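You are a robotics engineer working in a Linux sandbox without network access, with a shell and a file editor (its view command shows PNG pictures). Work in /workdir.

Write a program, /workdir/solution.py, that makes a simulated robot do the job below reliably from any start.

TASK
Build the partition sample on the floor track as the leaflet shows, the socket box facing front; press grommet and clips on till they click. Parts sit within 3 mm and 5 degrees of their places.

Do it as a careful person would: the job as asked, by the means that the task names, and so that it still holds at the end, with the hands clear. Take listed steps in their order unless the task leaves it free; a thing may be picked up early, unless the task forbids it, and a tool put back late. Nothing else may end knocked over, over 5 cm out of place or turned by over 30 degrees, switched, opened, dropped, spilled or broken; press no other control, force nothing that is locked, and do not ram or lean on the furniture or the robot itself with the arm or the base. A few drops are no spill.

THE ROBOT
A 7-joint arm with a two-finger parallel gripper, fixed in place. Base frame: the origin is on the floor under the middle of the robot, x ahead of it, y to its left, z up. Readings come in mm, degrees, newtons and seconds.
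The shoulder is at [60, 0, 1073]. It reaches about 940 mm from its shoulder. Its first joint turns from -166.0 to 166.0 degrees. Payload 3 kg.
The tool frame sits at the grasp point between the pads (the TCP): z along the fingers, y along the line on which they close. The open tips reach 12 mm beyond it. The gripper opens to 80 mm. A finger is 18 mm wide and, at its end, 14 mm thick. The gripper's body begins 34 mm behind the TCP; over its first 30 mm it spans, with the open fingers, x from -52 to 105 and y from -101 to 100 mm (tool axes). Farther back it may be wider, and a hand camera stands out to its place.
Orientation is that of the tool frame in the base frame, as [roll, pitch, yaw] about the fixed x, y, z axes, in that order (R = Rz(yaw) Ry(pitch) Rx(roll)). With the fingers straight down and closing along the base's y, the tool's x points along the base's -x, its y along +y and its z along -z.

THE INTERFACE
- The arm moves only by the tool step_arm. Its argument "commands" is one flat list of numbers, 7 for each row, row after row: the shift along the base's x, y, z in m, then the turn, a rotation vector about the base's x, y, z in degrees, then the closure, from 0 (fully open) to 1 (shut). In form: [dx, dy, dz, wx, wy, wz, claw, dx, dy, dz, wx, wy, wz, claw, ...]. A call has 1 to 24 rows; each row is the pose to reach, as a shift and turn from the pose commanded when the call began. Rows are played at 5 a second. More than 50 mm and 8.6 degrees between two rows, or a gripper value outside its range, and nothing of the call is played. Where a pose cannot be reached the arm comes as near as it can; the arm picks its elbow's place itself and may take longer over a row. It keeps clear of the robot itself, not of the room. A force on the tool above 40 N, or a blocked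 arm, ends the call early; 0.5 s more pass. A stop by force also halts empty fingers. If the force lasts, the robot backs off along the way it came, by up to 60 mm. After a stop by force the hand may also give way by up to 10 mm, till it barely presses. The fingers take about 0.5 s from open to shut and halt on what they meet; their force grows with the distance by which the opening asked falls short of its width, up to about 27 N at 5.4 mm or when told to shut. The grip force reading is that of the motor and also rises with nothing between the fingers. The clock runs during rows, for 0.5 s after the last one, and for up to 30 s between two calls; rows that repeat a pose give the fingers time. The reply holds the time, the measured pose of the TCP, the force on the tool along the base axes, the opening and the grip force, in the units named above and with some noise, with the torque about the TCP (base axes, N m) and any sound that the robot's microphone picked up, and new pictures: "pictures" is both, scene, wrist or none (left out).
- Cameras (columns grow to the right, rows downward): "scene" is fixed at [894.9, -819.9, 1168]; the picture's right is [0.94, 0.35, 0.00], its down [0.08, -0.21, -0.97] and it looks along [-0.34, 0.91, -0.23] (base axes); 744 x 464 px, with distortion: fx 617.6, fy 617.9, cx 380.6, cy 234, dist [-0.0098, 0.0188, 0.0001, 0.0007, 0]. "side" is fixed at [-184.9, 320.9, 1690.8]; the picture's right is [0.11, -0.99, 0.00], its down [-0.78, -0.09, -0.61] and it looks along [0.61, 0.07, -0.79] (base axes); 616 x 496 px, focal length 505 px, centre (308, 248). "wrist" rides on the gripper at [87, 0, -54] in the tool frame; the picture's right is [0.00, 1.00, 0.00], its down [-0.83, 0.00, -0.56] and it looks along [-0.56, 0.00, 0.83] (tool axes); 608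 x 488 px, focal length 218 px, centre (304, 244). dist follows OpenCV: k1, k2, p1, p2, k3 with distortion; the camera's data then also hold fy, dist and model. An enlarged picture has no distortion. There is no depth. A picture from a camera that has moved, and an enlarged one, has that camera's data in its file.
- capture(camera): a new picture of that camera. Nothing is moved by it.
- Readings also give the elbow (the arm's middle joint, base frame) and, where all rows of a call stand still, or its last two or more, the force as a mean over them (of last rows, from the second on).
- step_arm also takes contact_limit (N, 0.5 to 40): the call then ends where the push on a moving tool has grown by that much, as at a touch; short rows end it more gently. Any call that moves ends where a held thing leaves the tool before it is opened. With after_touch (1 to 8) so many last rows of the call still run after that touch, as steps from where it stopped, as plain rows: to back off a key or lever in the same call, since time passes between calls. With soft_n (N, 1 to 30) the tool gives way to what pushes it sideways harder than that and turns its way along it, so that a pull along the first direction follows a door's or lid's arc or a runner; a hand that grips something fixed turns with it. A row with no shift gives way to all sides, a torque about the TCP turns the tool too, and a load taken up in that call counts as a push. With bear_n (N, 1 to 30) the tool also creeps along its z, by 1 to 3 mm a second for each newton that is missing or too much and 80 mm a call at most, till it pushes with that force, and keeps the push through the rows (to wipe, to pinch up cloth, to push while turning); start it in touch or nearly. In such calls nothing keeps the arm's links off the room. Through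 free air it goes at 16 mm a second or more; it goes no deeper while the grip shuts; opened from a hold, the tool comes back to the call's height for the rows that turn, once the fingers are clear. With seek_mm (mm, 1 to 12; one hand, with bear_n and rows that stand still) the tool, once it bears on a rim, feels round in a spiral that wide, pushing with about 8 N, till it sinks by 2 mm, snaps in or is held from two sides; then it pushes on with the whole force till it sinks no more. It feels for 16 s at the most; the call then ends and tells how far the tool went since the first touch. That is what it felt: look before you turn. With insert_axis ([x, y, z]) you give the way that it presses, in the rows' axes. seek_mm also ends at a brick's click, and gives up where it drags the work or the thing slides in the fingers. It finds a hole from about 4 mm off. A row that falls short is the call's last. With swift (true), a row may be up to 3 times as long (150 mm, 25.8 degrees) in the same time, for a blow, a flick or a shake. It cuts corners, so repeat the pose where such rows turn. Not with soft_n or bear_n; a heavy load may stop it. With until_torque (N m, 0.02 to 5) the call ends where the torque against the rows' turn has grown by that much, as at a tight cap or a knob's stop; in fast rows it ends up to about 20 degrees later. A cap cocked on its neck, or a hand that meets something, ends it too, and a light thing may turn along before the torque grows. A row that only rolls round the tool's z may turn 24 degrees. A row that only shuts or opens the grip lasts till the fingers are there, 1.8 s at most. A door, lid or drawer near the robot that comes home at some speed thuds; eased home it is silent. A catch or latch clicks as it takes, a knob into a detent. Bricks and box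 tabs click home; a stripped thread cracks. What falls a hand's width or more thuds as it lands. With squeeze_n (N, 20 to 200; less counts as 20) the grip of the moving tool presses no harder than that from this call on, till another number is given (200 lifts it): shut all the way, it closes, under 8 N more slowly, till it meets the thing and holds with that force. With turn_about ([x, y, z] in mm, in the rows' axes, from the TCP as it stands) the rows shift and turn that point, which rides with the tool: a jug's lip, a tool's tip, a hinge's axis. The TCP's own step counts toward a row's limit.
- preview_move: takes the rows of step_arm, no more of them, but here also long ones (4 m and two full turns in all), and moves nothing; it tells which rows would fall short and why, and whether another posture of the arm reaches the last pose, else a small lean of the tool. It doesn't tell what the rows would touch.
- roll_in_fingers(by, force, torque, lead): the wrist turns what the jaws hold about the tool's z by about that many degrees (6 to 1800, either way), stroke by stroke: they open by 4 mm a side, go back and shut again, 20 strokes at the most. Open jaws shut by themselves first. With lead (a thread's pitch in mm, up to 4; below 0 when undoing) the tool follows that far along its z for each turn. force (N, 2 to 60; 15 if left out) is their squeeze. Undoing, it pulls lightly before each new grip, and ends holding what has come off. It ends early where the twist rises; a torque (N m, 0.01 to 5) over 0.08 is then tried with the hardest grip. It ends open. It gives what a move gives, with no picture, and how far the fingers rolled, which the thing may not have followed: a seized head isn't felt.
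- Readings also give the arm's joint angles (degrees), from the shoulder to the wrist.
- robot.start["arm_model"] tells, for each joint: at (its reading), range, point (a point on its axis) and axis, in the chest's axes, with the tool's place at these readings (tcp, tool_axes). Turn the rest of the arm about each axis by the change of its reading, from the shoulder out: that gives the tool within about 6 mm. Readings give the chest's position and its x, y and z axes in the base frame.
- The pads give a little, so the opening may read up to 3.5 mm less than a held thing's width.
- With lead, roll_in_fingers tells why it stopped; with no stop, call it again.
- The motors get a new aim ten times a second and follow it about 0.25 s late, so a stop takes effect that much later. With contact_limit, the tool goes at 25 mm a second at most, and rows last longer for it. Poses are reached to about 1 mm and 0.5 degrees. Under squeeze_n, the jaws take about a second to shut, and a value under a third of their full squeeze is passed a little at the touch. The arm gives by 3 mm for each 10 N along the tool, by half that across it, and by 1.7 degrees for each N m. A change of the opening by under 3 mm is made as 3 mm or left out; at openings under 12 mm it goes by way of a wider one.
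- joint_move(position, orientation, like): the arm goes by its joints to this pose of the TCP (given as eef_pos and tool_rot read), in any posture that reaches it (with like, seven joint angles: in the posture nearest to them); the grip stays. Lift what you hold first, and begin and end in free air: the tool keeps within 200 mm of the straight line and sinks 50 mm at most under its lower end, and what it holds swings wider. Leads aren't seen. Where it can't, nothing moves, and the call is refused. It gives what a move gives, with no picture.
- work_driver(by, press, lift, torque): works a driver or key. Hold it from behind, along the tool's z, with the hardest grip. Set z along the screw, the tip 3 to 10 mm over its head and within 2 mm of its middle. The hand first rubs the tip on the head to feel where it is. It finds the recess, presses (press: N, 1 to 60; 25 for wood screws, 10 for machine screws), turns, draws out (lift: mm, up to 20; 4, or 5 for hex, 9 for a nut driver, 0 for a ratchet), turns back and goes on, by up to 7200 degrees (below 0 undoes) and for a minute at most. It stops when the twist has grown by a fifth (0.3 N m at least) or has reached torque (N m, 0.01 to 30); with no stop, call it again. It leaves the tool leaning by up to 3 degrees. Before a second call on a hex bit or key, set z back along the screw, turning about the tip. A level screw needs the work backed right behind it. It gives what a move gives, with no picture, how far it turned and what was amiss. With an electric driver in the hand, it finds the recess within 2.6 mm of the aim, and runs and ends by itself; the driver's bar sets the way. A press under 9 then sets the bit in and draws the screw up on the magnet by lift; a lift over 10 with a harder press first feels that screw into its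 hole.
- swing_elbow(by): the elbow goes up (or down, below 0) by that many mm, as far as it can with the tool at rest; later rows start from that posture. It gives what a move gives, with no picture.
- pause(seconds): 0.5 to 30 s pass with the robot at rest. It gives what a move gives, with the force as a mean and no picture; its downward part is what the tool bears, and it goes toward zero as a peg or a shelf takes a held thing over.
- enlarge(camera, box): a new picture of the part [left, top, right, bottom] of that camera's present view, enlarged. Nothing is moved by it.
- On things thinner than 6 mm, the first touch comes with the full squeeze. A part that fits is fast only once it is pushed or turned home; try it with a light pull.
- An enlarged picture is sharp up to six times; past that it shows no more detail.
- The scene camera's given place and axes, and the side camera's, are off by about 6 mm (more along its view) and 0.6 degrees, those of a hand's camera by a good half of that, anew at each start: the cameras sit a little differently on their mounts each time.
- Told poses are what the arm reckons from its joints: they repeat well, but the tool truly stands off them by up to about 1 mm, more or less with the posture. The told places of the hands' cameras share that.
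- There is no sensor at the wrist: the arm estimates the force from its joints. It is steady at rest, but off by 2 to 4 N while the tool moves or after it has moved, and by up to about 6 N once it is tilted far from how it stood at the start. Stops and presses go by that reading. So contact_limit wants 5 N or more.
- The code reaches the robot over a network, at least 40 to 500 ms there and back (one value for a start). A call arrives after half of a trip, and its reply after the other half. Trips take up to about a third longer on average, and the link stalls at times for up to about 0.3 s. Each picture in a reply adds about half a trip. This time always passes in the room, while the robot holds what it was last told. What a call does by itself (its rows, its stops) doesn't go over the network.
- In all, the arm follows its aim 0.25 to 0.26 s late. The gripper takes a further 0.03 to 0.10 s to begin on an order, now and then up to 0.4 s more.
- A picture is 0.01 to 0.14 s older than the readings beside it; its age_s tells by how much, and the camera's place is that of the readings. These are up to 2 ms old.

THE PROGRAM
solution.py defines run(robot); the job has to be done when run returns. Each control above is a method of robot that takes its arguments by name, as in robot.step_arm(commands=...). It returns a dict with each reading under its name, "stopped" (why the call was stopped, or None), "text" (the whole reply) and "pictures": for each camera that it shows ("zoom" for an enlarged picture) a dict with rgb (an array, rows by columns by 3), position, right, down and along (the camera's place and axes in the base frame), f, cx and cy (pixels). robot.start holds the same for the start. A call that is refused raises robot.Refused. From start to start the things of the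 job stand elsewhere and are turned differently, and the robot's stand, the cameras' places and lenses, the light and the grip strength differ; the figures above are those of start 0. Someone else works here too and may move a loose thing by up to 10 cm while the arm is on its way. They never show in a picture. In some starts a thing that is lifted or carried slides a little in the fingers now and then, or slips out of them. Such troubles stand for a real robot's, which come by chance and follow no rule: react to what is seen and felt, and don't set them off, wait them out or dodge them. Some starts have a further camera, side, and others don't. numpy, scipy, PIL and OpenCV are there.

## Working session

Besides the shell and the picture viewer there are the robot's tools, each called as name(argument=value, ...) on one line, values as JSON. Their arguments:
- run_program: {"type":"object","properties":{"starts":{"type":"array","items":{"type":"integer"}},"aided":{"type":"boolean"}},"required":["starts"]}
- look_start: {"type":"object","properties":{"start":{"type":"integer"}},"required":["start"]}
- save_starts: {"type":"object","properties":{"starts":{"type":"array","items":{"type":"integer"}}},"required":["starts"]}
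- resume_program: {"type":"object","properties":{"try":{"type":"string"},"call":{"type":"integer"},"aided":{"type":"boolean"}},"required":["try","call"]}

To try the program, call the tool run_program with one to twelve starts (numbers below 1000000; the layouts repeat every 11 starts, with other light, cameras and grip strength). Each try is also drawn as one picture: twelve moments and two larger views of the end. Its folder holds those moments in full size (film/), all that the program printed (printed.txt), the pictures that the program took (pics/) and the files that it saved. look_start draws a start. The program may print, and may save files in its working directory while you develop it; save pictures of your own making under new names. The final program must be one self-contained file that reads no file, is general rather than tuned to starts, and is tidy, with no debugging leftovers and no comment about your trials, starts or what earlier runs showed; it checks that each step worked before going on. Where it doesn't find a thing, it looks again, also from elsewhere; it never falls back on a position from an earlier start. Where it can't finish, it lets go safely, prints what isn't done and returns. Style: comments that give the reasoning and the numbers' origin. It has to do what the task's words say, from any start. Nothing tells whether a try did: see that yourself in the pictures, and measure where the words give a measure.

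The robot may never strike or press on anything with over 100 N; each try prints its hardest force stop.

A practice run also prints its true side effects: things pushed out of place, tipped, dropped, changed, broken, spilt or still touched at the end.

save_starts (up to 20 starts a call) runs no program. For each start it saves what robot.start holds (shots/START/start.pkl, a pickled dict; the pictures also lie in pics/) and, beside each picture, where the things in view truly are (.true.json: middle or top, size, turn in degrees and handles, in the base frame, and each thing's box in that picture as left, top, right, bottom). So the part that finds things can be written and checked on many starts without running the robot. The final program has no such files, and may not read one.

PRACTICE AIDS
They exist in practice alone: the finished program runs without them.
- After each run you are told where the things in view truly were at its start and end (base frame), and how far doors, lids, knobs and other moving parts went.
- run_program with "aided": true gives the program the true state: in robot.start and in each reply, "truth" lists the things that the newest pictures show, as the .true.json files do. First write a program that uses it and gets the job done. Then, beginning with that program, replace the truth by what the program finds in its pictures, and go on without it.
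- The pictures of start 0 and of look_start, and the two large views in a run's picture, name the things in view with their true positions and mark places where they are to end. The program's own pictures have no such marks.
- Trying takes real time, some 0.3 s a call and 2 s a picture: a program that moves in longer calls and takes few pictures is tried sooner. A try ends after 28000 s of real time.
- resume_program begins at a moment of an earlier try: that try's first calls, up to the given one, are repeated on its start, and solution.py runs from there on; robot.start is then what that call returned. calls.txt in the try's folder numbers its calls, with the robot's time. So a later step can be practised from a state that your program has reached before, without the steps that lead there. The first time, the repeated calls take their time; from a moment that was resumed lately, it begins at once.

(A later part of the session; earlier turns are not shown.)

```bash
cd /workdir; ls; wc -l src/*.py; cat build.sh; cat src/a_head.py src/b_shape.py
```

```text
base0.py
build.sh
cal0.pkl
cal1.pkl
cal10.pkl
dev.py
fmt.py
hand_view.py
log.sh
m5.py
meas0.py
meas1.py
meas2.py
meas3.py
meas4.py
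mont.py
old_handle.py
pics
runs
shots
solution.py
src
start0
t1.py
t2.py
t3.py
t4.py
t5.py
t6.py
t7.py
t8.py
t9.py
t_ik.py
v
x_job.py
x_survey.py
   71 src/a_head.py
  176 src/b_shape.py
  187 src/c_parts.py
  213 src/d_view.py
  198 src/e_find.py
  186 src/f_arm.py
  137 src/g_moves.py
  163 src/g_survey.py
  218 src/h_grasp.py
   20 src/z_dev.py
 1569 total
#!/bin/bash
# build.sh [extra file]: concatenates the sources into solution.py
cd /workdir; cat src/*.py $1 > solution.py; python3 -c "import ast;ast.parse(open('solution.py').read())"
"""Builds the partition sample as its leaflet shows."""
import collections
import functools
import itertools

import cv2
import numpy as np
from scipy import ndimage
from scipy.spatial import ConvexHull
from scipy.spatial.transform import Rotation

# ---------------------------------------------------------------------------
# Poses: 4 x 4 matrices, millimetres and degrees.
# ---------------------------------------------------------------------------


def shift(x=0.0, y=0.0, z=0.0):
    T = np.eye(4)
    T[:3, 3] = x, y, z
    return T


def turn(axis, angle):
    T = np.eye(4)
    T[:3, :3] = Rotation.from_euler(axis, angle, degrees=True).as_matrix()
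    return T


def twist(six):
    """The pose of a shift and a rotation vector (radians)."""
    T = shift(*six[:3])
    T[:3, :3] = Rotation.from_rotvec(six[3:6]).as_matrix()
    return T


def untwist(T):
    return np.r_[T[:3, 3], Rotation.from_matrix(T[:3, :3]).as_rotvec()]


def inv(T):
    out = np.eye(4)
    out[:3, :3] = T[:3, :3].T
    out[:3, 3] = -T[:3, :3].T @ T[:3, 3]
    return out


def apply(T, points):
    return np.asarray(points, float) @ T[:3, :3].T + T[:3, 3]


def apart(A, B):
    """Distance and angle between two poses."""
    six = untwist(inv(A) @ B)
    return np.linalg.norm(six[:3]), np.degrees(np.linalg.norm(six[3:]))


def between(A, B, share):
    """The pose that share of the straight way from A to B."""
    T = A @ twist(np.r_[0, 0, 0, untwist(inv(A) @ B)[3:] * share])
    T[:3, 3] = A[:3, 3] + (B[:3, 3] - A[:3, 3]) * share
    return T


def heading(vector):
    return np.degrees(np.arctan2(vector[1], vector[0]))


def unit(v):
    return v / (np.linalg.norm(v, axis=-1, keepdims=True) + 1e-12)


# ---------------------------------------------------------------------------
# Shapes: convex solids (for hiding and for collisions) and the edges that a
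# camera can see on them.
# ---------------------------------------------------------------------------


def block(xs, ys, zs):
    return np.array(list(itertools.product(xs, ys, zs)), float)


def drum(radius, zs, x=0.0, y=0.0):
    a = np.radians(np.arange(0, 360, 22.5))
    return np.array([(x + radius * c, y + radius * s, z)
                     for z in zs for c, s in zip(np.cos(a), np.sin(a))])


def both(value):
    return -value, value


def path(points, closed=False):
    """The straight edges that join these points in turn."""
    points = list(points)
    return list(zip(points, points[1:] + points[:1] if closed else points[1:]))


def frame(xs, ys, z):
    """The four edges of a level rectangle."""
    return path([(xs[0], ys[0], z), (xs[1], ys[0], z), (xs[1], ys[1], z), (xs[0], ys[1], z)], True)


def posts(corners, zs):
    return [((x, y, zs[0]), (x, y, zs[1])) for x, y in corners]


def cage(xs, ys, zs):
    """The twelve edges of a block."""
    return frame(xs, ys, zs[0]) + frame(xs, ys, zs[1]) + posts(itertools.product(xs, ys), zs)


class Shape:
    """solids: corner lists; lines: pairs of ends; rings: (x, y, z, radius), level;
    tubes: (x, y, radius, low, high), upright, of which only the outline shows."""

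    def __init__(self, solids, lines=(), rings=(), tubes=(), spacing=3.0, trim=1.5):
        self.solids, self.tubes, self.spacing = solids, tubes, spacing
        self.faces = [np.unique(ConvexHull(s).equations.round(6), axis=0) for s in solids]
        self.corners = np.vstack(solids)
        self.low, self.high = self.corners.min(0), self.corners.max(0)
        self.middle = (self.low + self.high) / 2
        self.radius = np.linalg.norm(self.corners - self.middle, axis=1).max()
        marks = [np.zeros((0, 7))]
        for a, b in np.array(lines, float):
            length = np.linalg.norm(b - a)
            n = max(1, int((length - 2 * trim) / spacing))
            at = trim + (np.arange(n) + 0.5) / n * (length - 2 * trim)
            marks.append(np.c_[a + np.outer(at, unit(b - a)), np.tile(unit(b - a), (n, 1)), np.full(n, len(marks))])
        for x, y, z, r in rings:
            a = np.linspace(0, 2 * np.pi, max(12, int(4 * np.pi * r / spacing)), endpoint=False)
            marks.append(np.c_[x + r * np.cos(a), y + r * np.sin(a), z + 0 * a,
                               -np.sin(a), np.cos(a), 0 * a, np.full(len(a), len(marks))])
        self.marks = np.vstack(marks)

    def hull(self):
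        return Shape([self.corners])

    def core(self):
        return Shape([self.middle + 0.8 * (self.corners - self.middle)])

    def skeleton(self):
        """Points along the solids' edges: two convex bodies can only meet at one of these."""
        points = []
        for solid in self.solids:
            hull = ConvexHull(solid)
            for face, corners in enumerate(hull.simplices):
                for k, other in enumerate(hull.neighbors[face]):
                    if other > face and hull.equations[face, :3] @ hull.equations[other, :3] < 0.999:
                        a, b = solid[np.delete(corners, k)]
                        length = np.linalg.norm(b - a)
                        points.append(np.linspace(a, b, 2 + int(length / max(4, length / 24))))
        return np.unique(np.vstack(points).round(2), axis=0)

    def edges(self, eye):
        """Points on the edges and their directions, for an eye at this place in the shape's frame."""
        marks = [self.marks]
        for x, y, r, low, high in self.tubes:
            far = np.hypot(eye[0] - x, eye[1] - y)
            z = np.arange(low + 1, high - 0.9, self.spacing / 2)
            for a in both(np.arccos(r / far)) if far > 1.5 * r else ():
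                a += np.arctan2(eye[1] - y, eye[0] - x)
                marks.append(np.c_[np.tile([x + r * np.cos(a), y + r * np.sin(a)], (len(z), 1)), z,
                                   np.tile([0, 0, 1, 0], (len(z), 1))])
        marks = np.vstack(marks)
        return marks[:, :3], marks[:, 3:6], marks[:, 6]

    def cut(self, eye, points, grow):
        """Where each ray from the eye (0) through a point (1) first meets the shape; inf if never."""
        rays = points - eye
        first = np.full(len(points), np.inf)
        for faces in self.faces:
            start = faces[:, :3] @ eye + faces[:, 3] - grow
            slope = rays @ faces[:, :3].T
            at = -start / np.where(np.abs(slope) < 1e-9, 1e-9, slope)
            enter = np.where(slope < -1e-9, at, 0).max(1)
            leave = np.where(slope >= -1e-9, at, np.inf).min(1)
            first = np.where(enter < leave, np.minimum(first, enter), first)
        return first

    def gap(self, points):
        """How far each point lies outside the shape (a little low near corners)."""
        return np.min([(points @ f[:, :3].T + f[:, 3]).max(1) for f in self.faces], axis=0)


class Thing:
    """A shape at a pose in the base frame, or in the tool's frame while it is held."""

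    def __init__(self, shape, pose, held=False):
        self.shape, self.pose, self.held = shape, pose, held

    def pose_in(self, view):
        return view.tool @ self.pose if self.held else self.pose

    @property
    def middle(self):
        return apply(self.pose, self.shape.middle)


def clearance(things, others, enough=30.0):
    """The smallest gap between two sets of things, negative where they overlap; enough at the most."""
    least = enough
    for a, b in itertools.product(things, others):
        if least < min(enough, 0):
            break
        if np.linalg.norm(a.middle - b.middle) > a.shape.radius + b.shape.radius + least:
            continue
        for one, two in ((a, b), (b, a)):
            points = apply(inv(two.pose) @ one.pose, one.shape.skeleton)
            points = points[((points > two.shape.low - least) & (points < two.shape.high + least)).all(1)]
            if len(points):
                least = min(least, two.shape.gap(points).min())
    return least


def lowest(things):
    return min(apply(t.pose, t.shape.corners)[:, 2].min() for t in things)


# The hand in the tool's frame: the data sheet's figures, rounded outward.
PALM = Shape([
    np.vstack([block(both(21), both(102), [-34]), block(both(32), both(102), [-108])]),
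    block((-53, -25), both(18), (-84, -42)),
    block((-46, 46), (-90, 46), (-260, -108)),
    block((-20, 45), (40, 105), (-125, -75))])
CAMERA = Shape([block((74, 113), both(22), (-88, -48)),
                np.vstack([block([28], both(8), (-103, -87)), block([80], both(8), (-84, -68))])])


@functools.lru_cache(maxsize=None)
def fingers(width):
    solids = []
    for side in both(1):
        def ys(inner, outer):
            return side * (width / 2 + inner), side * (width / 2 + outer)
        solids += [block(both(9), ys(0, 14), (-6, 12)),
                   np.vstack([block(both(9), ys(5, 14), [-6]), block(both(10.5), ys(11, 25), [-23])]),
                   block(both(10.5), ys(10, 25), (-34, -23))]
    return Shape(solids)


def hand_at(tool, width):
    return [Thing(shape, tool) for shape in (fingers(round(width)), PALM, CAMERA)]
```

```bash
cd /workdir; cat src/c_parts.py src/d_view.py
```

```text
# ---------------------------------------------------------------------------
# The kit. Sizes were measured on enlarged pictures of the parts. Each shape has
# its origin in the middle of its foot and stands as it does in the finished
# sample: x along the track to the right, y to the back, z up.
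# ---------------------------------------------------------------------------

PLATE = 18.0             # thickness of the floor track's plate; the sample's origin is on top of it


def make_base():
    solids = [block(both(165), both(70), (-PLATE, 0)), block(both(131), both(25), (0, 2))]
    lines = frame(both(165), both(70), 0)
    for s in both(1):
        solids += [
            block(both(131), (s * 24.8, s * 26.4), (0, 28)),                       # the track's flange
            np.vstack([block(both(132), (s * 40.2, s * 50.2), (0, 16)),            # the board's rail
                       block(both(132), (s * 42.8, s * 47.8), [20])]),
            np.vstack([block((s * 18.1, s * 92.9), both(24.8), (2, 17)),           # the block of a bay
                       block((s * 20, s * 91), both(24.8), [20])]),
            block((s * 129.1, s * 132), both(24.8), (2, 21))]                      # the track's end
        solids += [block((s * 132, s * 141), (t * 26.5, t * 50.2), (0, 22)) for t in both(1)]
        lines += [((-130, s * y, 20), (130, s * y, 20)) for y in (42.8, 47.8)]
        lines += [((s * x, -23, z), (s * x, 23, z)) for x, z in ((18.1, 17), (20, 20), (91, 20), (92.9, 17))]
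    screws = [(x, y, 0.8, 3.9) for x in both(154) for y in both(59)]
    return Shape(solids, lines, screws, spacing=4)


def make_leaflet():
    """An A3 sheet that leans back on a prop."""
    sheet = [(-210, -96.5, 0), (210, -96.5, 0), (210, 48, 265), (-210, 48, 265)]
    return Shape([np.vstack([sheet, block(both(210), [96.5], [0])])], path(sheet, True), spacing=6)


def make_stud():
    """A channel that opens toward +x."""
    x, y, lip, t, top = 17.5, 24, 17, 1.3, 130
    solids = [block((-x, t - x), both(y), (0, top))]
    for s in both(1):
        solids += [block(both(x), (s * y, s * (y - t)), (0, top)), block((x - t, x), (s * y, s * lip), (0, top))]
    outer = [(x, lip), (x, y), (-x, y), (-x, -y), (x, -y), (x, -lip)]
    inner = [(x - t, lip), (x - t, y - t), (t - x, y - t), (t - x, t - y), (x - t, t - y), (x - t, -lip)]
    lines = posts(outer, (0, top))
    for outline, z in itertools.product((outer, inner), (0, top)):
        lines += path((a, b, z) for a, b in outline)
    return Shape(solids, lines, spacing=2.5, trim=1)


def make_box():
    """Open toward -y, with the conduit's collar on top."""
    body = both(37), both(23.5), (0, 74)
    return Shape([block(*body), drum(14.1, (74, 85))], cage(*body), [(0, 0, 85, 14.1), (0, 0, 85, 12.8)])


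def make_wool():
    """Its edges are rounded, so they show a little inside its size."""
    body = both(36), both(22.5), (0.5, 106.5)
    return Shape([block(*body)], cage(*body), trim=6)


def make_head():
    """A channel that opens downward, with the grommet's hole and two pins for the clips."""
    x, y, top = 131, 26.4, 26.3
    solids = [block(both(x), both(y), (top - 2, top))] + [drum(2.5, (top, 34), at) for at in both(100)]
    solids += [block(both(x), (s * y, s * (y - 1.6)), (0, top)) for s in both(1)]
    lines = frame(both(x), both(y), top) + posts(itertools.product(both(x), both(y)), (0, top))
    lines += [((-x, s, 0), (x, s, 0)) for s in both(y)]
    return Shape(solids, lines, [(55.5, 0, top, 13.1)])


def make_grommet():
    return Shape([drum(17.5, (7, 16)), drum(13, (0, 7))], (), [(0, 0, 16, 17.5), (0, 0, 16, 13), (0, 0, 7, 17.5)],
                 [(0, 0, 17.5, 7, 16)], spacing=2)


def make_conduit():
    rings = [(0, 0, z, r) for z in (0, 90) for r in (10, 7.9)]
    return Shape([drum(10, (0, 90))], (), rings, [(0, 0, 10, 0, 90)])


def make_board(window):
    body = both(131), both(6.25), (0, 134)
    lines = cage(*body)
    for y in body[1] if window else ():
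        lines += path([(21, y, 29), (90, y, 29), (90, y, 91), (21, y, 91)], True)
    return Shape([block(*body)], lines, spacing=4)


def make_clip():
    """A bridge across the partition; its legs taper at their ends."""
    x, y, inner, back, top = 11, 44.6, 40.4, 20.5, 31
    solids = [block(both(x), both(y), (back, top))]
    outline = [(-y, 0), (-y, top), (y, top), (y, 0), (y - 1, 0), (inner, 8), (inner, back),
               (-inner, back), (-inner, 8), (1 - y, 0)]
    lines = [((-x, a, b), (x, a, b)) for a, b in outline[:4]]
    for s in both(1):
        solids.append(np.vstack([block(both(x), (s * y, s * inner), (8, back)),
                                 block(both(x), (s * y, s * (y - 1)), [0])]))
        lines += [edge for edge in path(((s * x, a, b) for a, b in outline), True)
                  if np.linalg.norm(np.subtract(*edge)) > 3]
    return Shape(solids, lines, [(0, 0, top, 3.1)], spacing=2, trim=1)


# Two parallel faces that the pads can take: they close along the y of axes; xs and zs bound the
# faces. A round one may be turned about the part's z. cost says how much worse it is than the best.
Pinch = collections.namedtuple('Pinch', 'axes width xs zs cost round', defaults=(0.0, False))
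ALONG_X, ALONG_Y, ALONG_Z = turn('z', 90), np.eye(4), turn('x', 90)


class Kind:
    """A sort of part. twins: the turns about its middle that leave it the same. rests: the turns
    with which it lies still on the bench. heft: how much a grip off its middle matters.
    colour: the logarithms of red and blue over green, and of green, less those of the bench."""

    def __init__(self, name, shape, colour, pinches=(), twins=(), rests=(), heft=1.0):
        self.name, self.shape, self.colour, self.pinches, self.heft = name, shape, colour, pinches, heft
        middle = shift(*shape.middle)
        self.twins = [np.eye(4)] + [middle @ twin @ inv(middle) for twin in twins]
        self.rests = [np.eye(4)] + list(rests)

    def resting(self, turned):
        """The pose of a part so turned that touches z = 0 from above, its middle over the origin."""
        pose = turned @ shift(*-self.shape.middle)
        return shift(z=-apply(pose, self.shape.corners)[:, 2].min()) @ pose


HALF_X, HALF_Y, HALF_Z = (turn(axis, 180) for axis in 'xyz')
SPINS = [turn('z', angle) for angle in range(30, 360, 30)]
BASE = Kind('floor track', make_base(), None, twins=[HALF_Z])
LEAFLET = Kind('leaflet', make_leaflet(), (-0.07, 0.12, 0.45))
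HOLDER = Kind("conduit's holder", Shape([block(both(28), both(28), (0, 26))], cage(both(28), both(28), (0, 26))), None)
RACK = Shape([block(both(93), both(32), (-8, 26))])      # what stands round the foot of a board
STUD = Kind('stud', make_stud(), (-0.05, 0.06, 0.0),
            [Pinch(ALONG_Y, 48, both(17.5), (0, 130))]
            + [Pinch(ALONG_X, 35, lip, (0, 130), 1.0) for lip in ((17, 24), (-24, -17))],
            [HALF_X], [turn('y', 90), turn('y', -90), turn('x', 90)])
WOOL = Kind('wool', make_wool(), (0.01, -0.23, 0.1),
            [Pinch(ALONG_Y, 46, both(34), (2, 105)), Pinch(ALONG_X, 73, both(21), (2, 105), 2.0)],
            [HALF_X, HALF_Y, HALF_Z], [turn('x', 90), turn('y', 90)], 0.5)
BOX = Kind('box', make_box(), (-0.52, 0.62, -0.3),
           [Pinch(ALONG_Y, 47, both(37), (66, 74)), Pinch(ALONG_X, 74, both(23.5), (0, 74), 2.0),
            Pinch(ALONG_Y, 28.2, both(4), (74, 85), 1.0, True)],
           [], [turn('x', 90), turn('x', -90), turn('y', 90), turn('y', -90)])
HEAD = Kind('head track', make_head(), (-0.09, 0.14, 0.4),
            [Pinch(ALONG_Y, 52.8, both(131), (0, 26)), Pinch(shift(z=13) @ ALONG_Z, 26, both(90), (18, 26.4), 2.0),
             Pinch(shift(z=13) @ ALONG_Z, 26, both(90), (-26.4, -18), 2.0)],
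            [], [turn('x', 90), turn('x', -90), HALF_X], 2.0)
GROMMET = Kind('grommet', make_grommet(), (-0.09, 0.14, -0.55),
               [Pinch(ALONG_Y, 35, both(5), (7, 16), 0.0, True)], SPINS, [HALF_X, turn('x', 90)])
CONDUIT = Kind('conduit', make_conduit(), (-0.05, 0.09, 0.25), [Pinch(ALONG_Y, 20, both(5), (0, 90), 0.0, True)],
               SPINS + [HALF_X] + [HALF_X @ spin for spin in SPINS], [turn('x', 90)], 0.5)
GREEN = Kind('green board', make_board(True), (-0.33, 0.05, -0.15),
             [Pinch(ALONG_Y, 12.5, both(131), (92, 134))], heft=2.0)
PINK = Kind('pink board', make_board(False), (0.17, 0.16, -0.15),
            [Pinch(ALONG_Y, 12.5, both(131), (92, 134))], heft=2.0)
CLIP = Kind('clip', make_clip(), (0.38, -0.54, 0.1),
            [Pinch(ALONG_X, 22, both(44.6), (20.5, 31)), Pinch(shift(z=25.75) @ ALONG_Z, 10.5, both(11), both(40))]
            + [Pinch(shift(y=y), 4.2, both(11), (3, 20.5), 1.0) for y in both(42.5)],
            [HALF_Z], [turn('y', 90), HALF_Y], 0.2)

# The leaflet's steps, in its order. entry: how far above its place a part first meets the sample.
# guides: the parts that it has to fit between or onto, and along: in which of x and y they bind it.
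# loose: how far above its place the fingers let go of it, as there is no room for them lower down.
Place = collections.namedtuple('Place', 'name kind pose entry guides along loose clicks',
                               defaults=((), (1, 1), 0.0, False))
STUDS = 'left stud', 'middle stud', 'right stud'
PLACES = [
    Place('left stud', STUD, shift(-111, 0, 2), 26),
    Place('middle stud', STUD, shift(0, 0, 2), 26),
    Place('right stud', STUD, shift(111, 0, 2) @ HALF_Z, 26),
    Place('wool', WOOL, shift(-55.5, 0, 20), 112, STUDS[:2], (1, 0)),
    Place('socket box', BOX, shift(55.5, 0, 20), 112, STUDS[1:], (1, 0)),
    Place('head track', HEAD, shift(0, 0, 107.5), 24.5, STUDS, (0, 1)),
    Place('grommet', GROMMET, shift(55.5, 0, 127), 7, ['head track'], loose=2, clicks=True),
    Place('conduit', CONDUIT, shift(55.5, 0, 92), 51, ['grommet']),
    Place('green board', GREEN, shift(0, -33.3, 0), 134, loose=14),
    Place('pink board', PINK, shift(0, 33.3, 0), 134, loose=14),
    Place('left clip', CLIP, shift(-100, 0, 113.5), 20.5, ['head track'], loose=5, clicks=True),
    Place('right clip', CLIP, shift(100, 0, 113.5), 20.5, ['head track'], loose=5, clicks=True)]
PLACE = {place.name: place for place in PLACES}


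class Part(Thing):
    def __init__(self, kind, pose):
        super().__init__(kind.shape, pose)
        self.kind = kind


# ---------------------------------------------------------------------------
# Seeing: a shape's edges are laid over the pictures and moved till they match.
# ---------------------------------------------------------------------------


def camera_of(picture):
    pose = shift(*picture['position'])
    axes = np.array([picture[k] for k in ('right', 'down', 'along')]).T
    pose[:3, :3] = Rotation.from_matrix(axes).as_matrix()
    return pose


class Mount:
    """How the hand camera truly sits against its told pose: a shift and a rotation vector."""

    def __init__(self):
        self.six = np.zeros(6)
        self.spread = np.r_[[4.0] * 3, [np.radians(0.4)] * 3]     # from the data sheet
        self.tint = np.zeros(3)         # the bench's colour in its pictures


class View:
    """One picture by the hand camera, with the tool's pose and the opening at that time."""

    def __init__(self, picture, mount, tool, width):
        self.rgb = np.ascontiguousarray(picture['rgb'])
        self.f, self.centre = picture['f'], np.array([picture['cx'], picture['cy']])
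        self.told = camera_of(picture)
        self.mount, self.tool, self.width = mount, tool, width
        self.nudge = np.zeros(3)        # how far the arm truly stood off its reckoning
        self.hand = hand_at(tool, width)[:2]

    def image(self):
        """The logarithm makes an edge in shadow count like one in the light."""
        return np.log(self.rgb.astype(np.float32) + 25)

    def grain(self):
        """The picture's noise, as the typical slope left after smoothing."""
        slope = np.diff(cv2.GaussianBlur(self.image, (0, 0), 1.2), axis=1)
        return float(np.median(np.linalg.norm(slope, axis=2)))

    @property
    def camera(self):
        return shift(*self.nudge) @ self.told @ twist(self.mount.six)

    def project(self, points):
        """Pixel places (0, 0 is the middle of the first pixel) and depths."""
        local = apply(inv(self.camera), points)
        depth = local[..., 2]
        return self.centre - 0.5 + self.f * local[..., :2] / np.maximum(depth, 1e-3)[..., None], depth

    def inside(self, pixels, margin=2):
        rows, columns = self.rgb.shape[:2]
        return ((pixels >= margin) & (pixels <= (columns - 1 - margin, rows - 1 - margin))).all(-1)

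    def shows(self, points, things):
        """Which of these points are in the picture and hidden neither by things nor by the hand."""
        pixels, depth = self.project(points)
        seen = (depth > 20) & self.inside(pixels, 4)
        seen[seen] = ~self.hidden(points[seen], things, -0.3)
        seen[seen] = ~self.hidden(points[seen], self.hand, 1.5)
        return seen

    def hidden(self, points, things, grow):
        """Which points have one of these things between them and the camera."""
        eye = self.camera[:3, 3]
        out = np.zeros(len(points), bool)
        rays = unit(points - eye)
        for thing in things if len(points) else ():
            pose = thing.pose_in(self)
            to = apply(pose, thing.shape.middle) - eye
            near = (np.linalg.norm(np.cross(rays, to), axis=1) < thing.shape.radius + abs(grow)) & ~out
            if near.any():
                back = inv(pose)
                out[near] = thing.shape.cut(apply(back, eye), apply(back, points[near]), grow) < 1
        return out


def read(image, pixels):
    """The picture's values at these places (rows by columns by 2), interpolated."""
    pixels = pixels.astype(np.float32)
    return cv2.remap(image, pixels[..., 0], pixels[..., 1], cv2.INTER_LINEAR, borderMode=cv2.BORDER_REPLICATE)


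class Trace:
    """The picture's edges that lie within reach (mm) of a thing's own edges, looked for across them."""

    def __init__(self, thing, view, others, reach):
        self.thing, self.view = thing, view
        pose = thing.pose_in(view)
        local, along, line = thing.shape.edges(apply(inv(pose), view.camera[:3, 3]))
        points = apply(pose, local)
        pixels, depth = view.project(points)
        tangent = view.project(apply(pose, local + along))[0] - pixels
        scale = view.f / np.maximum(depth, 1)
        # An edge that points at the camera has no direction in the picture.
        keep = np.linalg.norm(tangent, axis=1) > 0.2 * scale
        keep[keep] = view.shows(points[keep], [])
        keep[keep] = ~view.hidden(points[keep], [thing], -0.12)
        self.offered = int(keep.sum())
        keep[keep] = ~view.hidden(points[keep], [o for o in others if o is not thing], -0.3)
        self.local, self.line, self.pixels, self.scale = local[keep], line[keep], pixels[keep], scale[keep]
        self.count = int(keep.sum())
        if not self.count:
            return
        tangent = unit(tangent[keep])
        self.normal = tangent[:, ::-1] * (-1, 1)
        half = int(np.clip(reach * np.median(self.scale), 2, 80)) + 3
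        across = np.arange(-half, half + 1.0)
        profile = np.mean([read(view.image, (self.pixels + step * tangent)[:, None]
                                + across[:, None] * self.normal[:, None]) for step in range(-3, 4)], axis=0)
        slope = np.linalg.norm(ndimage.gaussian_filter1d(profile, 0.9, axis=1, order=1), axis=2)
        left, mid, right = slope[:, :-2], slope[:, 1:-1], slope[:, 2:]
        floor = max(0.008, 2.2 * view.grain)
        strength = np.where((mid > left) & (mid >= right) & (mid > floor), mid, 0)
        place = across[1:-1] + 0.5 * (left - right) / np.minimum(left - 2 * mid + right, -1e-9)
        best = np.argsort(-strength, axis=1)[:, :4 + half // 8]
        strength = np.take_along_axis(strength, best, 1)
        self.offsets = np.take_along_axis(place, best, 1)
        self.trust = strength ** 2 / (strength ** 2 + (2 * floor) ** 2)

    def match(self, slack):
        """For each point: the miss (mm) to the likeliest edge, its weight, and the point in the camera's frame."""
        view = self.view
        seen = apply(inv(view.camera) @ self.thing.pose_in(view), self.local)
        pixels = view.centre - 0.5 + view.f * seen[:, :2] / seen[:, 2:]
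        misses = (self.offsets - ((pixels - self.pixels) * self.normal).sum(1)[:, None]) / self.scale[:, None]
        slack = np.maximum(slack, 0.8 / self.scale)[:, None]
        weights = self.trust * np.exp(-0.5 * np.minimum((misses / slack) ** 2, 60))
        best = weights.argmax(1)[:, None]
        return np.take_along_axis(misses, best, 1)[:, 0], np.take_along_axis(weights, best, 1)[:, 0], seen

    def slopes(self, seen):
        """How a shift of each point, in the camera's frame, moves it across its edge."""
        return np.c_[self.normal, -(self.normal * seen[:, :2]).sum(1) / seen[:, 2]]


Agreement = collections.namedtuple('Agreement', 'share count offered')


def agreement(thing, views, others=(), slack=0.5):
    """The share of a thing's visible edges that the pictures bear out, how many points
    were judged, and how many would have been without the others in the way."""
    traces = [Trace(thing, view, others, 2 * slack) for view in views]
    count = sum(t.count for t in traces)
    share = float(sum(t.match(slack)[1].sum() for t in traces if t.count)) / max(count, 1)
    return Agreement(share, count, sum(t.offered for t in traces))


def search(thing, axes, moves, odds, views, others=(), reach=15.0, slack=0.8):
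    """Tries many moves of a thing at once (poses in axes, each with its odds) and makes the best."""
    score = np.zeros(len(moves))
    for view in views:
        trace = Trace(thing, view, others, reach)
        some = np.arange(0, trace.count, 1 + trace.count // 150)
        if not trace.count:
            continue
        poses = inv(view.camera) @ thing.pose_in(view) @ axes @ moves @ inv(axes)
        seen = trace.local[some] @ poses[:, :3, :3].transpose(0, 2, 1) + poses[:, None, :3, 3]
        pixels = view.centre - 0.5 + view.f * seen[..., :2] / np.maximum(seen[..., 2:], 1)
        across = ((pixels - trace.pixels[some]) * trace.normal[some]).sum(-1)
        misses = (trace.offsets[some] - across[..., None]) / trace.scale[some, None] / slack
        score += (trace.trust[some] / (1 + misses ** 2)).max(-1).mean(-1)
    thing.pose = thing.pose @ axes @ moves[np.argmax(score * odds)] @ inv(axes)


def fit(jobs, views, others=(), slacks=(2.0, 1.0, 0.5, 0.25), mount=None, wobble=0.0):
    """Moves things till their edges lie on those in the pictures.

    jobs: (thing, frame, spread): the thing may shift along and turn about the axes of frame
    (given in the thing's own), by about spread (three mm, three degrees).
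    With mount, the camera's seat is fitted too; wobble (mm) lets each view stand off its told place."""
    spread = [np.r_[s[:3], np.radians(s[3:])] for _, _, s in jobs]
    spread = np.concatenate(spread + [mount.spread if mount else np.zeros(6), np.full(3 * len(views), wobble)])
    stiffness = 1 / np.maximum(spread, 1e-7) ** 2
    state = np.zeros(len(spread))
    seat = 6 * len(jobs)
    if mount:
        state[seat:seat + 6] = mount.six
    if wobble:
        state[seat + 6:] = np.concatenate([v.nudge for v in views])
    for slack in slacks:
        traces = [(j, k, Trace(job[0], v, others, 2.5 * slack))
                  for j, job in enumerate(jobs) for k, v in enumerate(views)]
        for _ in range(4):
            normal, pull = np.diag(stiffness), -stiffness * state
            for j, k, trace in traces:
                if not trace.count:
                    continue
                thing, axes, _ = jobs[j]
                miss, weight, seen = trace.match(slack)
                slope = trace.slopes(seen)
                camera = trace.view.camera
                own = slope @ (inv(camera) @ thing.pose_in(trace.view) @ axes)[:3, :3]
                rows = np.c_[own, np.cross(apply(inv(axes), trace.local), own),
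                             -slope, -np.cross(seen, slope), -(slope @ camera[:3, :3].T) * (not thing.held)]
                index = np.r_[6 * j + np.arange(6), seat + np.arange(6), seat + 6 + 3 * k + np.arange(3)]
                # Neighbouring points share their errors: about 15 mm of edge make one measurement.
                weight = weight * thing.shape.spacing / 15 / np.maximum(0.5 * slack, 0.4 / trace.scale) ** 2
                normal[np.ix_(index, index)] += rows.T @ (rows * weight[:, None])
                pull[index] += rows.T @ (weight * miss)
            step = np.linalg.solve(normal, pull)
            state += step
            for j, (thing, axes, _) in enumerate(jobs):
                thing.pose = thing.pose @ axes @ twist(step[6 * j:6 * j + 6]) @ inv(axes)
            if mount:
                mount.six = state[seat:seat + 6].copy()
            for k, view in enumerate(views if wobble else ()):
                view.nudge = state[seat + 6 + 3 * k:][:3].copy()
```

```bash
cd /workdir; cat src/e_find.py src/f_arm.py
```

```text
# ---------------------------------------------------------------------------
# Finding a part without knowing where it is. The pictures are laid flat at the
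# height of its top edges, where they agree only on what really is that high.
# ---------------------------------------------------------------------------

DIRECTIONS = 12


def streak(angle):
    """A filter for edges that run this way: a slope across them, a mean along them."""
    y, x = np.mgrid[-4:5, -4:5]
    along, across = x * np.cos(angle) + y * np.sin(angle), y * np.cos(angle) - x * np.sin(angle)
    kernel = across * np.exp(-0.5 * (across / 0.8) ** 2 - 0.5 * (along / 2) ** 2)
    return (kernel / (kernel * across).sum()).astype(np.float32)


STREAKS = [streak(np.pi * k / DIRECTIONS) for k in range(DIRECTIONS)]


def edge_maps(views, things, grid, cell):
    """For each direction, how clearly (0 to 255) the views show an edge at each point of a level grid."""
    total = np.zeros((DIRECTIONS,) + grid.shape[:2], np.float32)
    count = np.full(grid.shape[:2], 0.4, np.float32)        # so that what only one view shows counts less
    for view in views:
        coarse = grid[::4, ::4]
        seen = view.shows(coarse.reshape(-1, 3), things).reshape(coarse.shape[:2])
        seen = seen.repeat(4, 0).repeat(4, 1)[:len(grid), :grid.shape[1]]
        if seen.sum() < 100:
            continue
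        part = ndimage.find_objects(seen.astype(int))[0]
        pixels, depth = view.project(grid[part])
        blur = 0.4 * cell * view.f / np.median(depth[seen[part]])
        flat = read(cv2.GaussianBlur(view.image, (0, 0), max(blur, 0.3)), pixels)
        slopes = [cv2.filter2D(flat, -1, kernel) for kernel in STREAKS]
        slopes = np.sqrt([np.einsum('ijk,ijk->ij', s, s) for s in slopes])
        slopes = np.maximum(0, slopes - np.roll(slopes, DIRECTIONS // 2, 0) - 0.008)
        for k, slope in enumerate(slopes):
            total[k][part] += cv2.dilate(slope / (slope + 0.04), np.ones((3, 3))) * seen[part]
        count[part] += seen[part]
    return (255 * total / count).astype(np.uint8)


def stencil(shape, rest):
    """The level edges of a shape at rest that show from above: points, and their directions (radians)."""
    eye = apply(inv(rest), (0, 0, 3000))
    local, along, _ = shape.edges(eye)
    points, along = apply(rest, local), along @ rest[:3, :3].T
    keep = (shape.cut(eye, local, -0.12) >= 1) & (np.abs(along[:, 2]) < 0.2)
    points, along = points[keep], along[keep]
    points[:, 2] = 3 * np.round((points[:, 2] - points[:, 2].max()) / 3) + points[:, 2].max()
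    heights, counts = np.unique(points[:, 2], return_counts=True)
    keep = np.flatnonzero(np.isin(points[:, 2], heights[counts > 0.3 * counts.max()]))
    keep = keep[np.linspace(0, len(keep) - 1, min(len(keep), 56)).astype(int)]
    return points[keep], np.arctan2(along[keep, 1], along[keep, 0])


def scan(shape, rest, views, things, floor, half, most):
    """The poses at which a shape best matches the views. It rests on the level pose floor,
    within half (x, y) of its origin, turned any way."""
    points, angles = stencil(shape, rest)
    radius = np.linalg.norm(points[:, :2], axis=1).max()
    cell = np.clip(radius / 55, 1.6, 4)
    rim = int(radius / cell) + 2
    nx, ny = (int(h / cell) for h in half)
    xs, ys = np.meshgrid(np.arange(-nx - rim, nx + rim + 1) * cell, np.arange(-ny - rim, ny + rim + 1) * cell)
    maps = {z: edge_maps(views, things, apply(floor, np.dstack([xs, ys, z + 0 * xs])), cell) for z in set(points[:, 2])}
    best = np.zeros((2 * ny + 1, 2 * nx + 1), np.uint16)
    best_yaw = np.zeros(best.shape)
    for yaw in np.linspace(0, 360, max(48, int(np.pi * radius / cell)), endpoint=False):
        cells = np.round(apply(turn('z', yaw), points)[:, :2] / cell).astype(int) + rim
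        ways = np.round((angles + np.radians(yaw)) * DIRECTIONS / np.pi).astype(int) % DIRECTIONS
        score = np.zeros_like(best)
        for (x, y), way, z in zip(cells, ways, points[:, 2]):
            score += maps[z][way, y:y + 2 * ny + 1, x:x + 2 * nx + 1]
        best_yaw[score > best] = yaw
        np.maximum(best, score, out=best)
    peaks = np.argwhere((best == ndimage.maximum_filter(best, 7)) & (best > 10 * len(points)))
    peaks = peaks[np.argsort(-best[tuple(peaks.T)].astype(int))[:most]]
    return [floor @ shift((x - nx) * cell, (y - ny) * cell) @ turn('z', best_yaw[y, x]) @ rest for y, x in peaks]


def colours(points, views, things):
    """The colours, in the terms of Kind, that the views show at these points."""
    found = [np.zeros((0, 3))]
    for view in views:
        seen = points[view.shows(points, things)]
        if len(seen):
            found.append(read(view.image, view.project(seen)[0][None])[0] - view.mount.tint)
    return np.vstack(found) @ np.array([[1, 0, 0], [-1, -1, 1], [0, 1, 0]])


def likeness(part, views, others):
    """The share of a part's outline that is filled with its own colour."""
    if part.kind.colour is None:
        return 1.0
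    inner = np.vstack([share * solid + (1 - share) * solid.mean(0) for solid in part.shape.solids for share in (0.4, 0.8)])
    seen = colours(apply(part.pose, inner), views, [o for o in others if o is not part])
    # Shade changes the brightness much, and a strong colour more than a pale one.
    hue = 0.07 + 0.22 * np.hypot(*part.kind.colour[:2])
    return float(np.exp(-0.5 * (((seen - part.kind.colour) / (hue, hue, 0.45)) ** 2).sum(1)).sum() / (len(seen) + 1))


def worth(part, views, others, slack=0.7):
    """How well the views bear a part out. Where it is nearly hidden, chance can match what is left."""
    share, count, offered = agreement(part, views, others, slack)
    return share * min(1, count / (0.3 * offered + 15)) * min(1, 0.4 + 2 * likeness(part, views, others))


# Chance matches score under the first figure, a part that is there mostly over the second.
DOUBTFUL, SURE = 0.42, 0.6


def level_axes(thing):
    """The room's axes at a thing's middle, in its own frame."""
    return inv(thing.pose) @ shift(*thing.middle)


def seat(part, views, others, reach=4.0):
    """Fits a part that stands on something level, within reach (mm) of where it is thought to be."""
    steps = np.linspace(-reach, reach, 9)
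    moves = np.array([shift(x, y) @ turn('z', np.degrees(arc / part.shape.radius))
                      for x, y, arc in block(steps, steps, steps)])
    search(part, level_axes(part), moves, 1, views, others, 2 * reach, reach / 5)
    fit([(part, level_axes(part), (2, 2, 1, 0.02, 0.02, 2))], views, others, (1.2, 0.8, 0.4))


def turn_right_way(part, views, others):
    """Most parts look nearly the same turned end for end. Picks the way that fits, and says
    by how much it is better: 2 and more is clear."""
    axes = level_axes(part)
    ways = [part.pose @ axes @ half @ inv(axes) for half in (np.eye(4), HALF_Z)]
    if any(apart(ways[0] @ twin, ways[1])[1] < 5 for twin in part.kind.twins):
        return np.inf
    if part.kind is BOX and part.pose[2, 2] > 0.9:
        # Only the brass lugs in its open face tell; they are yellow where its back is blue.
        lugs = [colours(apply(way, block(both(30.5), [-23.5], (37, 40, 43))), views, others + [part]) for way in ways]
        votes = [np.clip((0.3 - seen[:, 1]) / 0.2, -1, 1).sum() for seen in lugs]
        lead = (votes[0] - votes[1]) / 4
    else:
        scores = [agreement(Thing(part.shape, way), views, [o for o in others if o is not part], 0.7) for way in ways]
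        lead = (scores[0].share - scores[1].share) * np.sqrt(scores[0].count)
    part.pose = ways[int(lead < 0)]
    return abs(lead)


def has_room(part, things):
    """False for a part that would cut through a known thing, or share its edges with one of its kind."""
    alike = [Thing(t.shape.core, t.pose) for t in things if t.shape is part.shape]
    return clearance([part], things, -4) >= -4 and clearance([Thing(part.shape.hull, part.pose)], alike, 0) >= 0


def hunt(kind, rests, views, things, floor, half, wanted=1):
    """Parts of a kind that the views seem to show clear of the known things, the surest first."""
    hopes = []
    for rest in rests:
        parts = (Part(kind, pose) for pose in scan(kind.shape, rest, views, things, floor, half, 300))
        parts = (part for part in parts if likeness(part, views, things) > 0.08 and has_room(part, things))
        hopes += [(worth(part, views, things, 1.5), part) for part in itertools.islice(parts, 20 + 10 * wanted)]
    hopes = [part for _, part in sorted(hopes, key=lambda hope: -hope[0])[:2 + 3 * wanted]]
    for part in hopes:
        seat(part, views, things, max(5, part.shape.radius / 16))
        turn_right_way(part, views, things)
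        seat(part, views, things)
    found = []
    for score, part in sorted([(worth(part, views, things), part) for part in hopes], key=lambda hope: -hope[0]):
        if has_room(part, things + found):
            trace('hunt', kind.name, '%.2f' % score, part.middle, 'like %.2f' % likeness(part, views, things))  # DEV
            if score > DOUBTFUL:
                found.append(part)
    return found


NUDGES = np.array([shift(*way) for way in block(np.arange(-12, 13, 1.5), np.arange(-12, 13, 1.5), range(-12, 13, 4))])


def calibrate(base, views, others, mount):
    """Fits the camera's seat, and the floor track with it. The track has many parallel edges,
    so each view is first matched by itself; then the views are drawn together."""
    views = [view for view in views if agreement(base, [view], others).count > 200]
    for _ in range(3):
        for view in views:
            alone = Thing(base.shape, base.pose)
            search(alone, np.eye(4), NUDGES, 1, [view], others, 16, 1.2)
            view.nudge = view.nudge + base.pose[:3, 3] - alone.pose[:3, 3]
        for wobble, slacks in ((5, (1.5, 1)), (1, (1, 0.7)), (0.4, (0.7, 0.5, 0.25))):
            fit([(base, np.eye(4), (8, 8, 8, 0.005, 0.005, 3))], views, others, slacks, mount, wobble)


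def turn_to_front(base, views, others):
    """The plate is the same at both sides but for the word FRONT, which makes its patch uneven."""
    word = block(np.arange(-26, 26, 1.3), (-64, -61.5, -59), [0.2])
    ways = [base.pose, base.pose @ HALF_Z]
    patches = [[colours(apply(way, word), [view], others + [base])[:, 2] for view in views] for way in ways]
    uneven = [np.median([patch.std() for patch in side if len(patch) > 80] or [0.08]) for side in patches]
    trace('front', uneven)  # DEV
    base.pose = ways[int(np.argmax(uneven))]


# ---------------------------------------------------------------------------
# The arm: its geometry, and the calls that move it.
# ---------------------------------------------------------------------------


def pointing_down(yaw, lean=0.0):
    """A tool whose camera looks toward yaw; lean above 0 lifts the camera and steepens its view."""
    return turn('z', yaw) @ np.diag([-1.0, 1, -1, 1]) @ turn('y', lean)


class Chain:
    """The joints as the robot describes them; all methods work on many postures at once."""

    def __init__(self, start):
        model = start['arm_model']
        chest = shift(*start['chest position'])
        chest[:3, :3] = np.array(start['chest axes']).T
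        self.at = np.array(model['at'])
        self.points = apply(chest, model['point'])
        self.axes = unit(np.array(model['axis']) @ chest[:3, :3].T)
        self.tool = shift(*model['tcp'])
        self.tool[:3, :3] = Rotation.from_matrix(np.array(model['tool_axes']).T).as_matrix()
        self.tool = chest @ self.tool
        self.shoulder = self.points[0]
        # The robot picks its own elbow, so leave it room at every stop. The arm is fully
        # stretched with the fourth joint at 27 degrees.
        self.low, self.high = (np.array(model['range']) + (9, -9)).T
        self.low[3] = 36
        wrist = apply(inv(self.tool), self.points[4])
        self.wrist_aside, self.wrist_back = np.hypot(*wrist[:2]), -wrist[2]
        self.span = np.linalg.norm(self.forward(self.low[None])[1][0, 4] - self.shoulder)

    def may_reach(self, poses):
        """A quick test that sorts out tool poses whose wrist lies beyond the stretched arm."""
        to = self.shoulder - poses[:, :3, 3] + self.wrist_back * poses[:, :3, 2]
        along = (to * poses[:, :3, 2]).sum(1)
        return np.hypot(np.linalg.norm(np.cross(to, poses[:, :3, 2]), axis=1) - self.wrist_aside, along) < self.span

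    def forward(self, joints):
        """The tool's poses, and the joints' points and axes."""
        n = len(joints)
        pose = np.tile(np.eye(4), (n, 1, 1))
        points, axes = np.zeros((n, 7, 3)), np.zeros((n, 7, 3))
        for i, angle in enumerate(np.radians(joints - self.at).T):
            points[:, i] = pose[:, :3, :3] @ self.points[i] + pose[:, :3, 3]
            axes[:, i] = pose[:, :3, :3] @ self.axes[i]
            cross = np.cross(np.eye(3), self.axes[i])
            step = np.tile(np.eye(4), (n, 1, 1))
            step[:, :3, :3] += np.sin(angle)[:, None, None] * cross + (1 - np.cos(angle))[:, None, None] * (cross @ cross)
            step[:, :3, 3] = self.points[i] - step[:, :3, :3] @ self.points[i]
            pose = pose @ step
        return pose @ self.tool, points, axes

    def solve(self, goals, near=None):
        """Postures with the elbow up for these tool poses, and which of them are reached."""
        goals = np.array(goals)
        if near is None:
            wrist = goals[:, :3, 3] - 200 * goals[:, :3, 2] - self.shoulder
            azimuth = heading(wrist.T)
            roll = (azimuth - heading(goals[:, :3, 1].T) + 90 + 225) % 360 - 225
            joints = np.tile([0.0, 15, 0, 105, 0, 60, 0], (len(goals), 1))
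            joints[:, 0], joints[:, 6] = azimuth, roll
        else:
            joints = np.array(np.broadcast_to(near, (len(goals), 7)), float)
        for step in range(45):
            joints = np.clip(joints, self.low, self.high)
            poses, points, axes = self.forward(joints)
            # A radian of turn counts like 300 mm of way.
            error = np.c_[goals[:, :3, 3] - poses[:, :3, 3], 300 * Rotation.from_matrix(
                goals[:, :3, :3] @ poses[:, :3, :3].transpose(0, 2, 1)).as_rotvec()]
            slopes = np.concatenate([np.cross(axes, poses[:, None, :3, 3] - points), 300 * axes], 2)
            ease = np.zeros_like(joints)
            if step < 30:
                ease[:, 2] = -0.3 * joints[:, 2]
                ease += 0.3 * (np.clip(joints, self.low + 15, self.high - 15) - joints)
            ease = np.radians(ease)
            rest = error - np.einsum('nj,njk->nk', ease, slopes)
            share = np.linalg.solve(slopes.transpose(0, 2, 1) @ slopes + 100 * np.eye(6), rest[..., None])
            change = np.degrees(ease + (slopes @ share)[..., 0])
            joints = joints + change / np.maximum(1, np.abs(change).max(1, keepdims=True) / 25)
        return np.clip(joints, self.low, self.high), np.linalg.norm(error, axis=1) < 1

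    def strain(self, joints):
        """0 for an easy posture, about 1 for each joint at its stop."""
        room = np.minimum(joints - self.low, self.high - joints)
        return (np.clip(1 - room / 25, 0, 1) ** 2).sum(-1) + (joints[..., 2] / 60) ** 2 + (joints[..., 4] / 120) ** 2

    def forearm(self, joints):
        """Middles of balls of 75 mm that hold the forearm and the wrist."""
        points = self.forward(np.atleast_2d(joints))[1]
        return np.stack([points[:, 4] + share * (points[:, 3] - points[:, 4]) for share in (0, 0.2, 0.4, 0.7)], 1)


class Arm:
    """Moves are given from the measured pose, so a call that stopped short leaves no error behind."""

    def __init__(self, robot):
        self.robot = robot
        self.chain = Chain(robot.start)
        self.mount = Mount()
        self.opening = 80.0
        self.clicks = 0
        self.note(robot.start)
        self.lens = robot.start['pictures']['wrist']
        self.seat = inv(self.pose) @ camera_of(self.lens)

    def note(self, reply):
        self.pose = shift(*reply['eef_pos'])
        self.pose[:3, :3] = Rotation.from_euler('xyz', reply['tool_rot'], degrees=True).as_matrix()
        self.joints = np.array(reply['joint angles'])
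        self.width, self.squeeze = reply['width'], reply['grasp_force']
        self.force, self.torque = np.array(reply['wrist_force']), np.array(reply['ft_torque'])
        self.stopped = reply['stopped']
        self.text = reply['text']
        self.clicks += any(word in str(reply.get('heard')) for word in ('snap', 'click'))
        trace('reply', {k: v for k, v in reply.items() if k not in KNOWN and v})  # DEV
        return reply

    def follow(self, poses, **options):
        """Plays these tool poses as rows; False if the robot stopped on the way."""
        poses = list(poses)
        while poses:
            rows, start = [], self.pose
            for pose in poses[:24]:
                rows += list((pose[:3, 3] - start[:3, 3]) / 1000)
                rows += list(Rotation.from_matrix(pose[:3, :3] @ start[:3, :3].T).as_rotvec(degrees=True))
                rows.append(1 - self.opening / 80)
            poses = poses[24:]
            self.note(self.robot.step_arm(commands=[float(v) for v in rows], **options))
            if self.stopped or 'out of reach' in self.text:
                return False
        return True

    def line(self, goal, step=25.0, **options):
        """Goes straight to a pose, by step mm a row."""
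        way, angle = apart(self.pose, goal)
        n = int(max(way / step, angle / min(6, step))) + 1
        return self.follow([between(self.pose, goal, (i + 1) / n) for i in range(n)], **options)

    def feel(self, goal, step=4.0, limit=8.0):
        """Goes straight to a pose unless it touches something. The force reading wanders by 4 N."""
        return self.line(goal, step, contact_limit=limit)

    def lift_elbow(self):
        """The robot lets its elbow sink sideways as the wrist turns, which costs reach."""
        if abs(self.joints[2]) > 25:
            self.note(self.robot.swing_elbow(by=200))

    def settle(self, goal, within=0.2):
        """Takes out the last half millimetre that a move leaves."""
        for _ in range(3):
            way, angle = apart(self.pose, goal)
            if (way < within and angle < 0.15) or not self.line(goal):
                break

    def grip(self, opening):
        self.opening = float(np.clip(opening, 0, 80))
        self.follow([self.pose] * 3)

    def rest(self):
        """Lets the arm come to rest and returns the mean force on it."""
        self.note(self.robot.pause(seconds=0.5))
        return self.force

    def imagine(self, tool, width=None):
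        """The view that the hand camera would have from a tool pose, without a picture."""
        camera = tool @ self.seat
        picture = dict(self.lens, position=camera[:3, 3], right=camera[:3, 0], down=camera[:3, 1], along=camera[:3, 2])
        return View(picture, self.mount, tool, self.width if width is None else width)

    def photo(self, points=None):
        """A picture by the hand camera, enlarged to these points or else whole."""
        rows, columns = self.lens['rgb'].shape[:2]
        size = np.array([columns, rows])
        low, span = np.zeros(2), size
        if points is not None:
            pixels = np.clip(self.imagine(self.pose).project(points)[0], 0, size)
            # Enlarging is sharp up to six times; the margin covers the camera's seat.
            span = size * np.clip(((np.ptp(pixels, axis=0) + 14) / size).max(), 1 / 6, 1)
            low = np.clip((pixels.min(0) + pixels.max(0) - span) / 2, 0, size - span)
        reply = self.robot.enlarge(camera='wrist', box=[int(v) for v in np.r_[low, low + span]])
        view = View(reply['pictures']['zoom'], self.mount, self.pose, self.width)
        keep(view, reply)  # DEV
        return view
```

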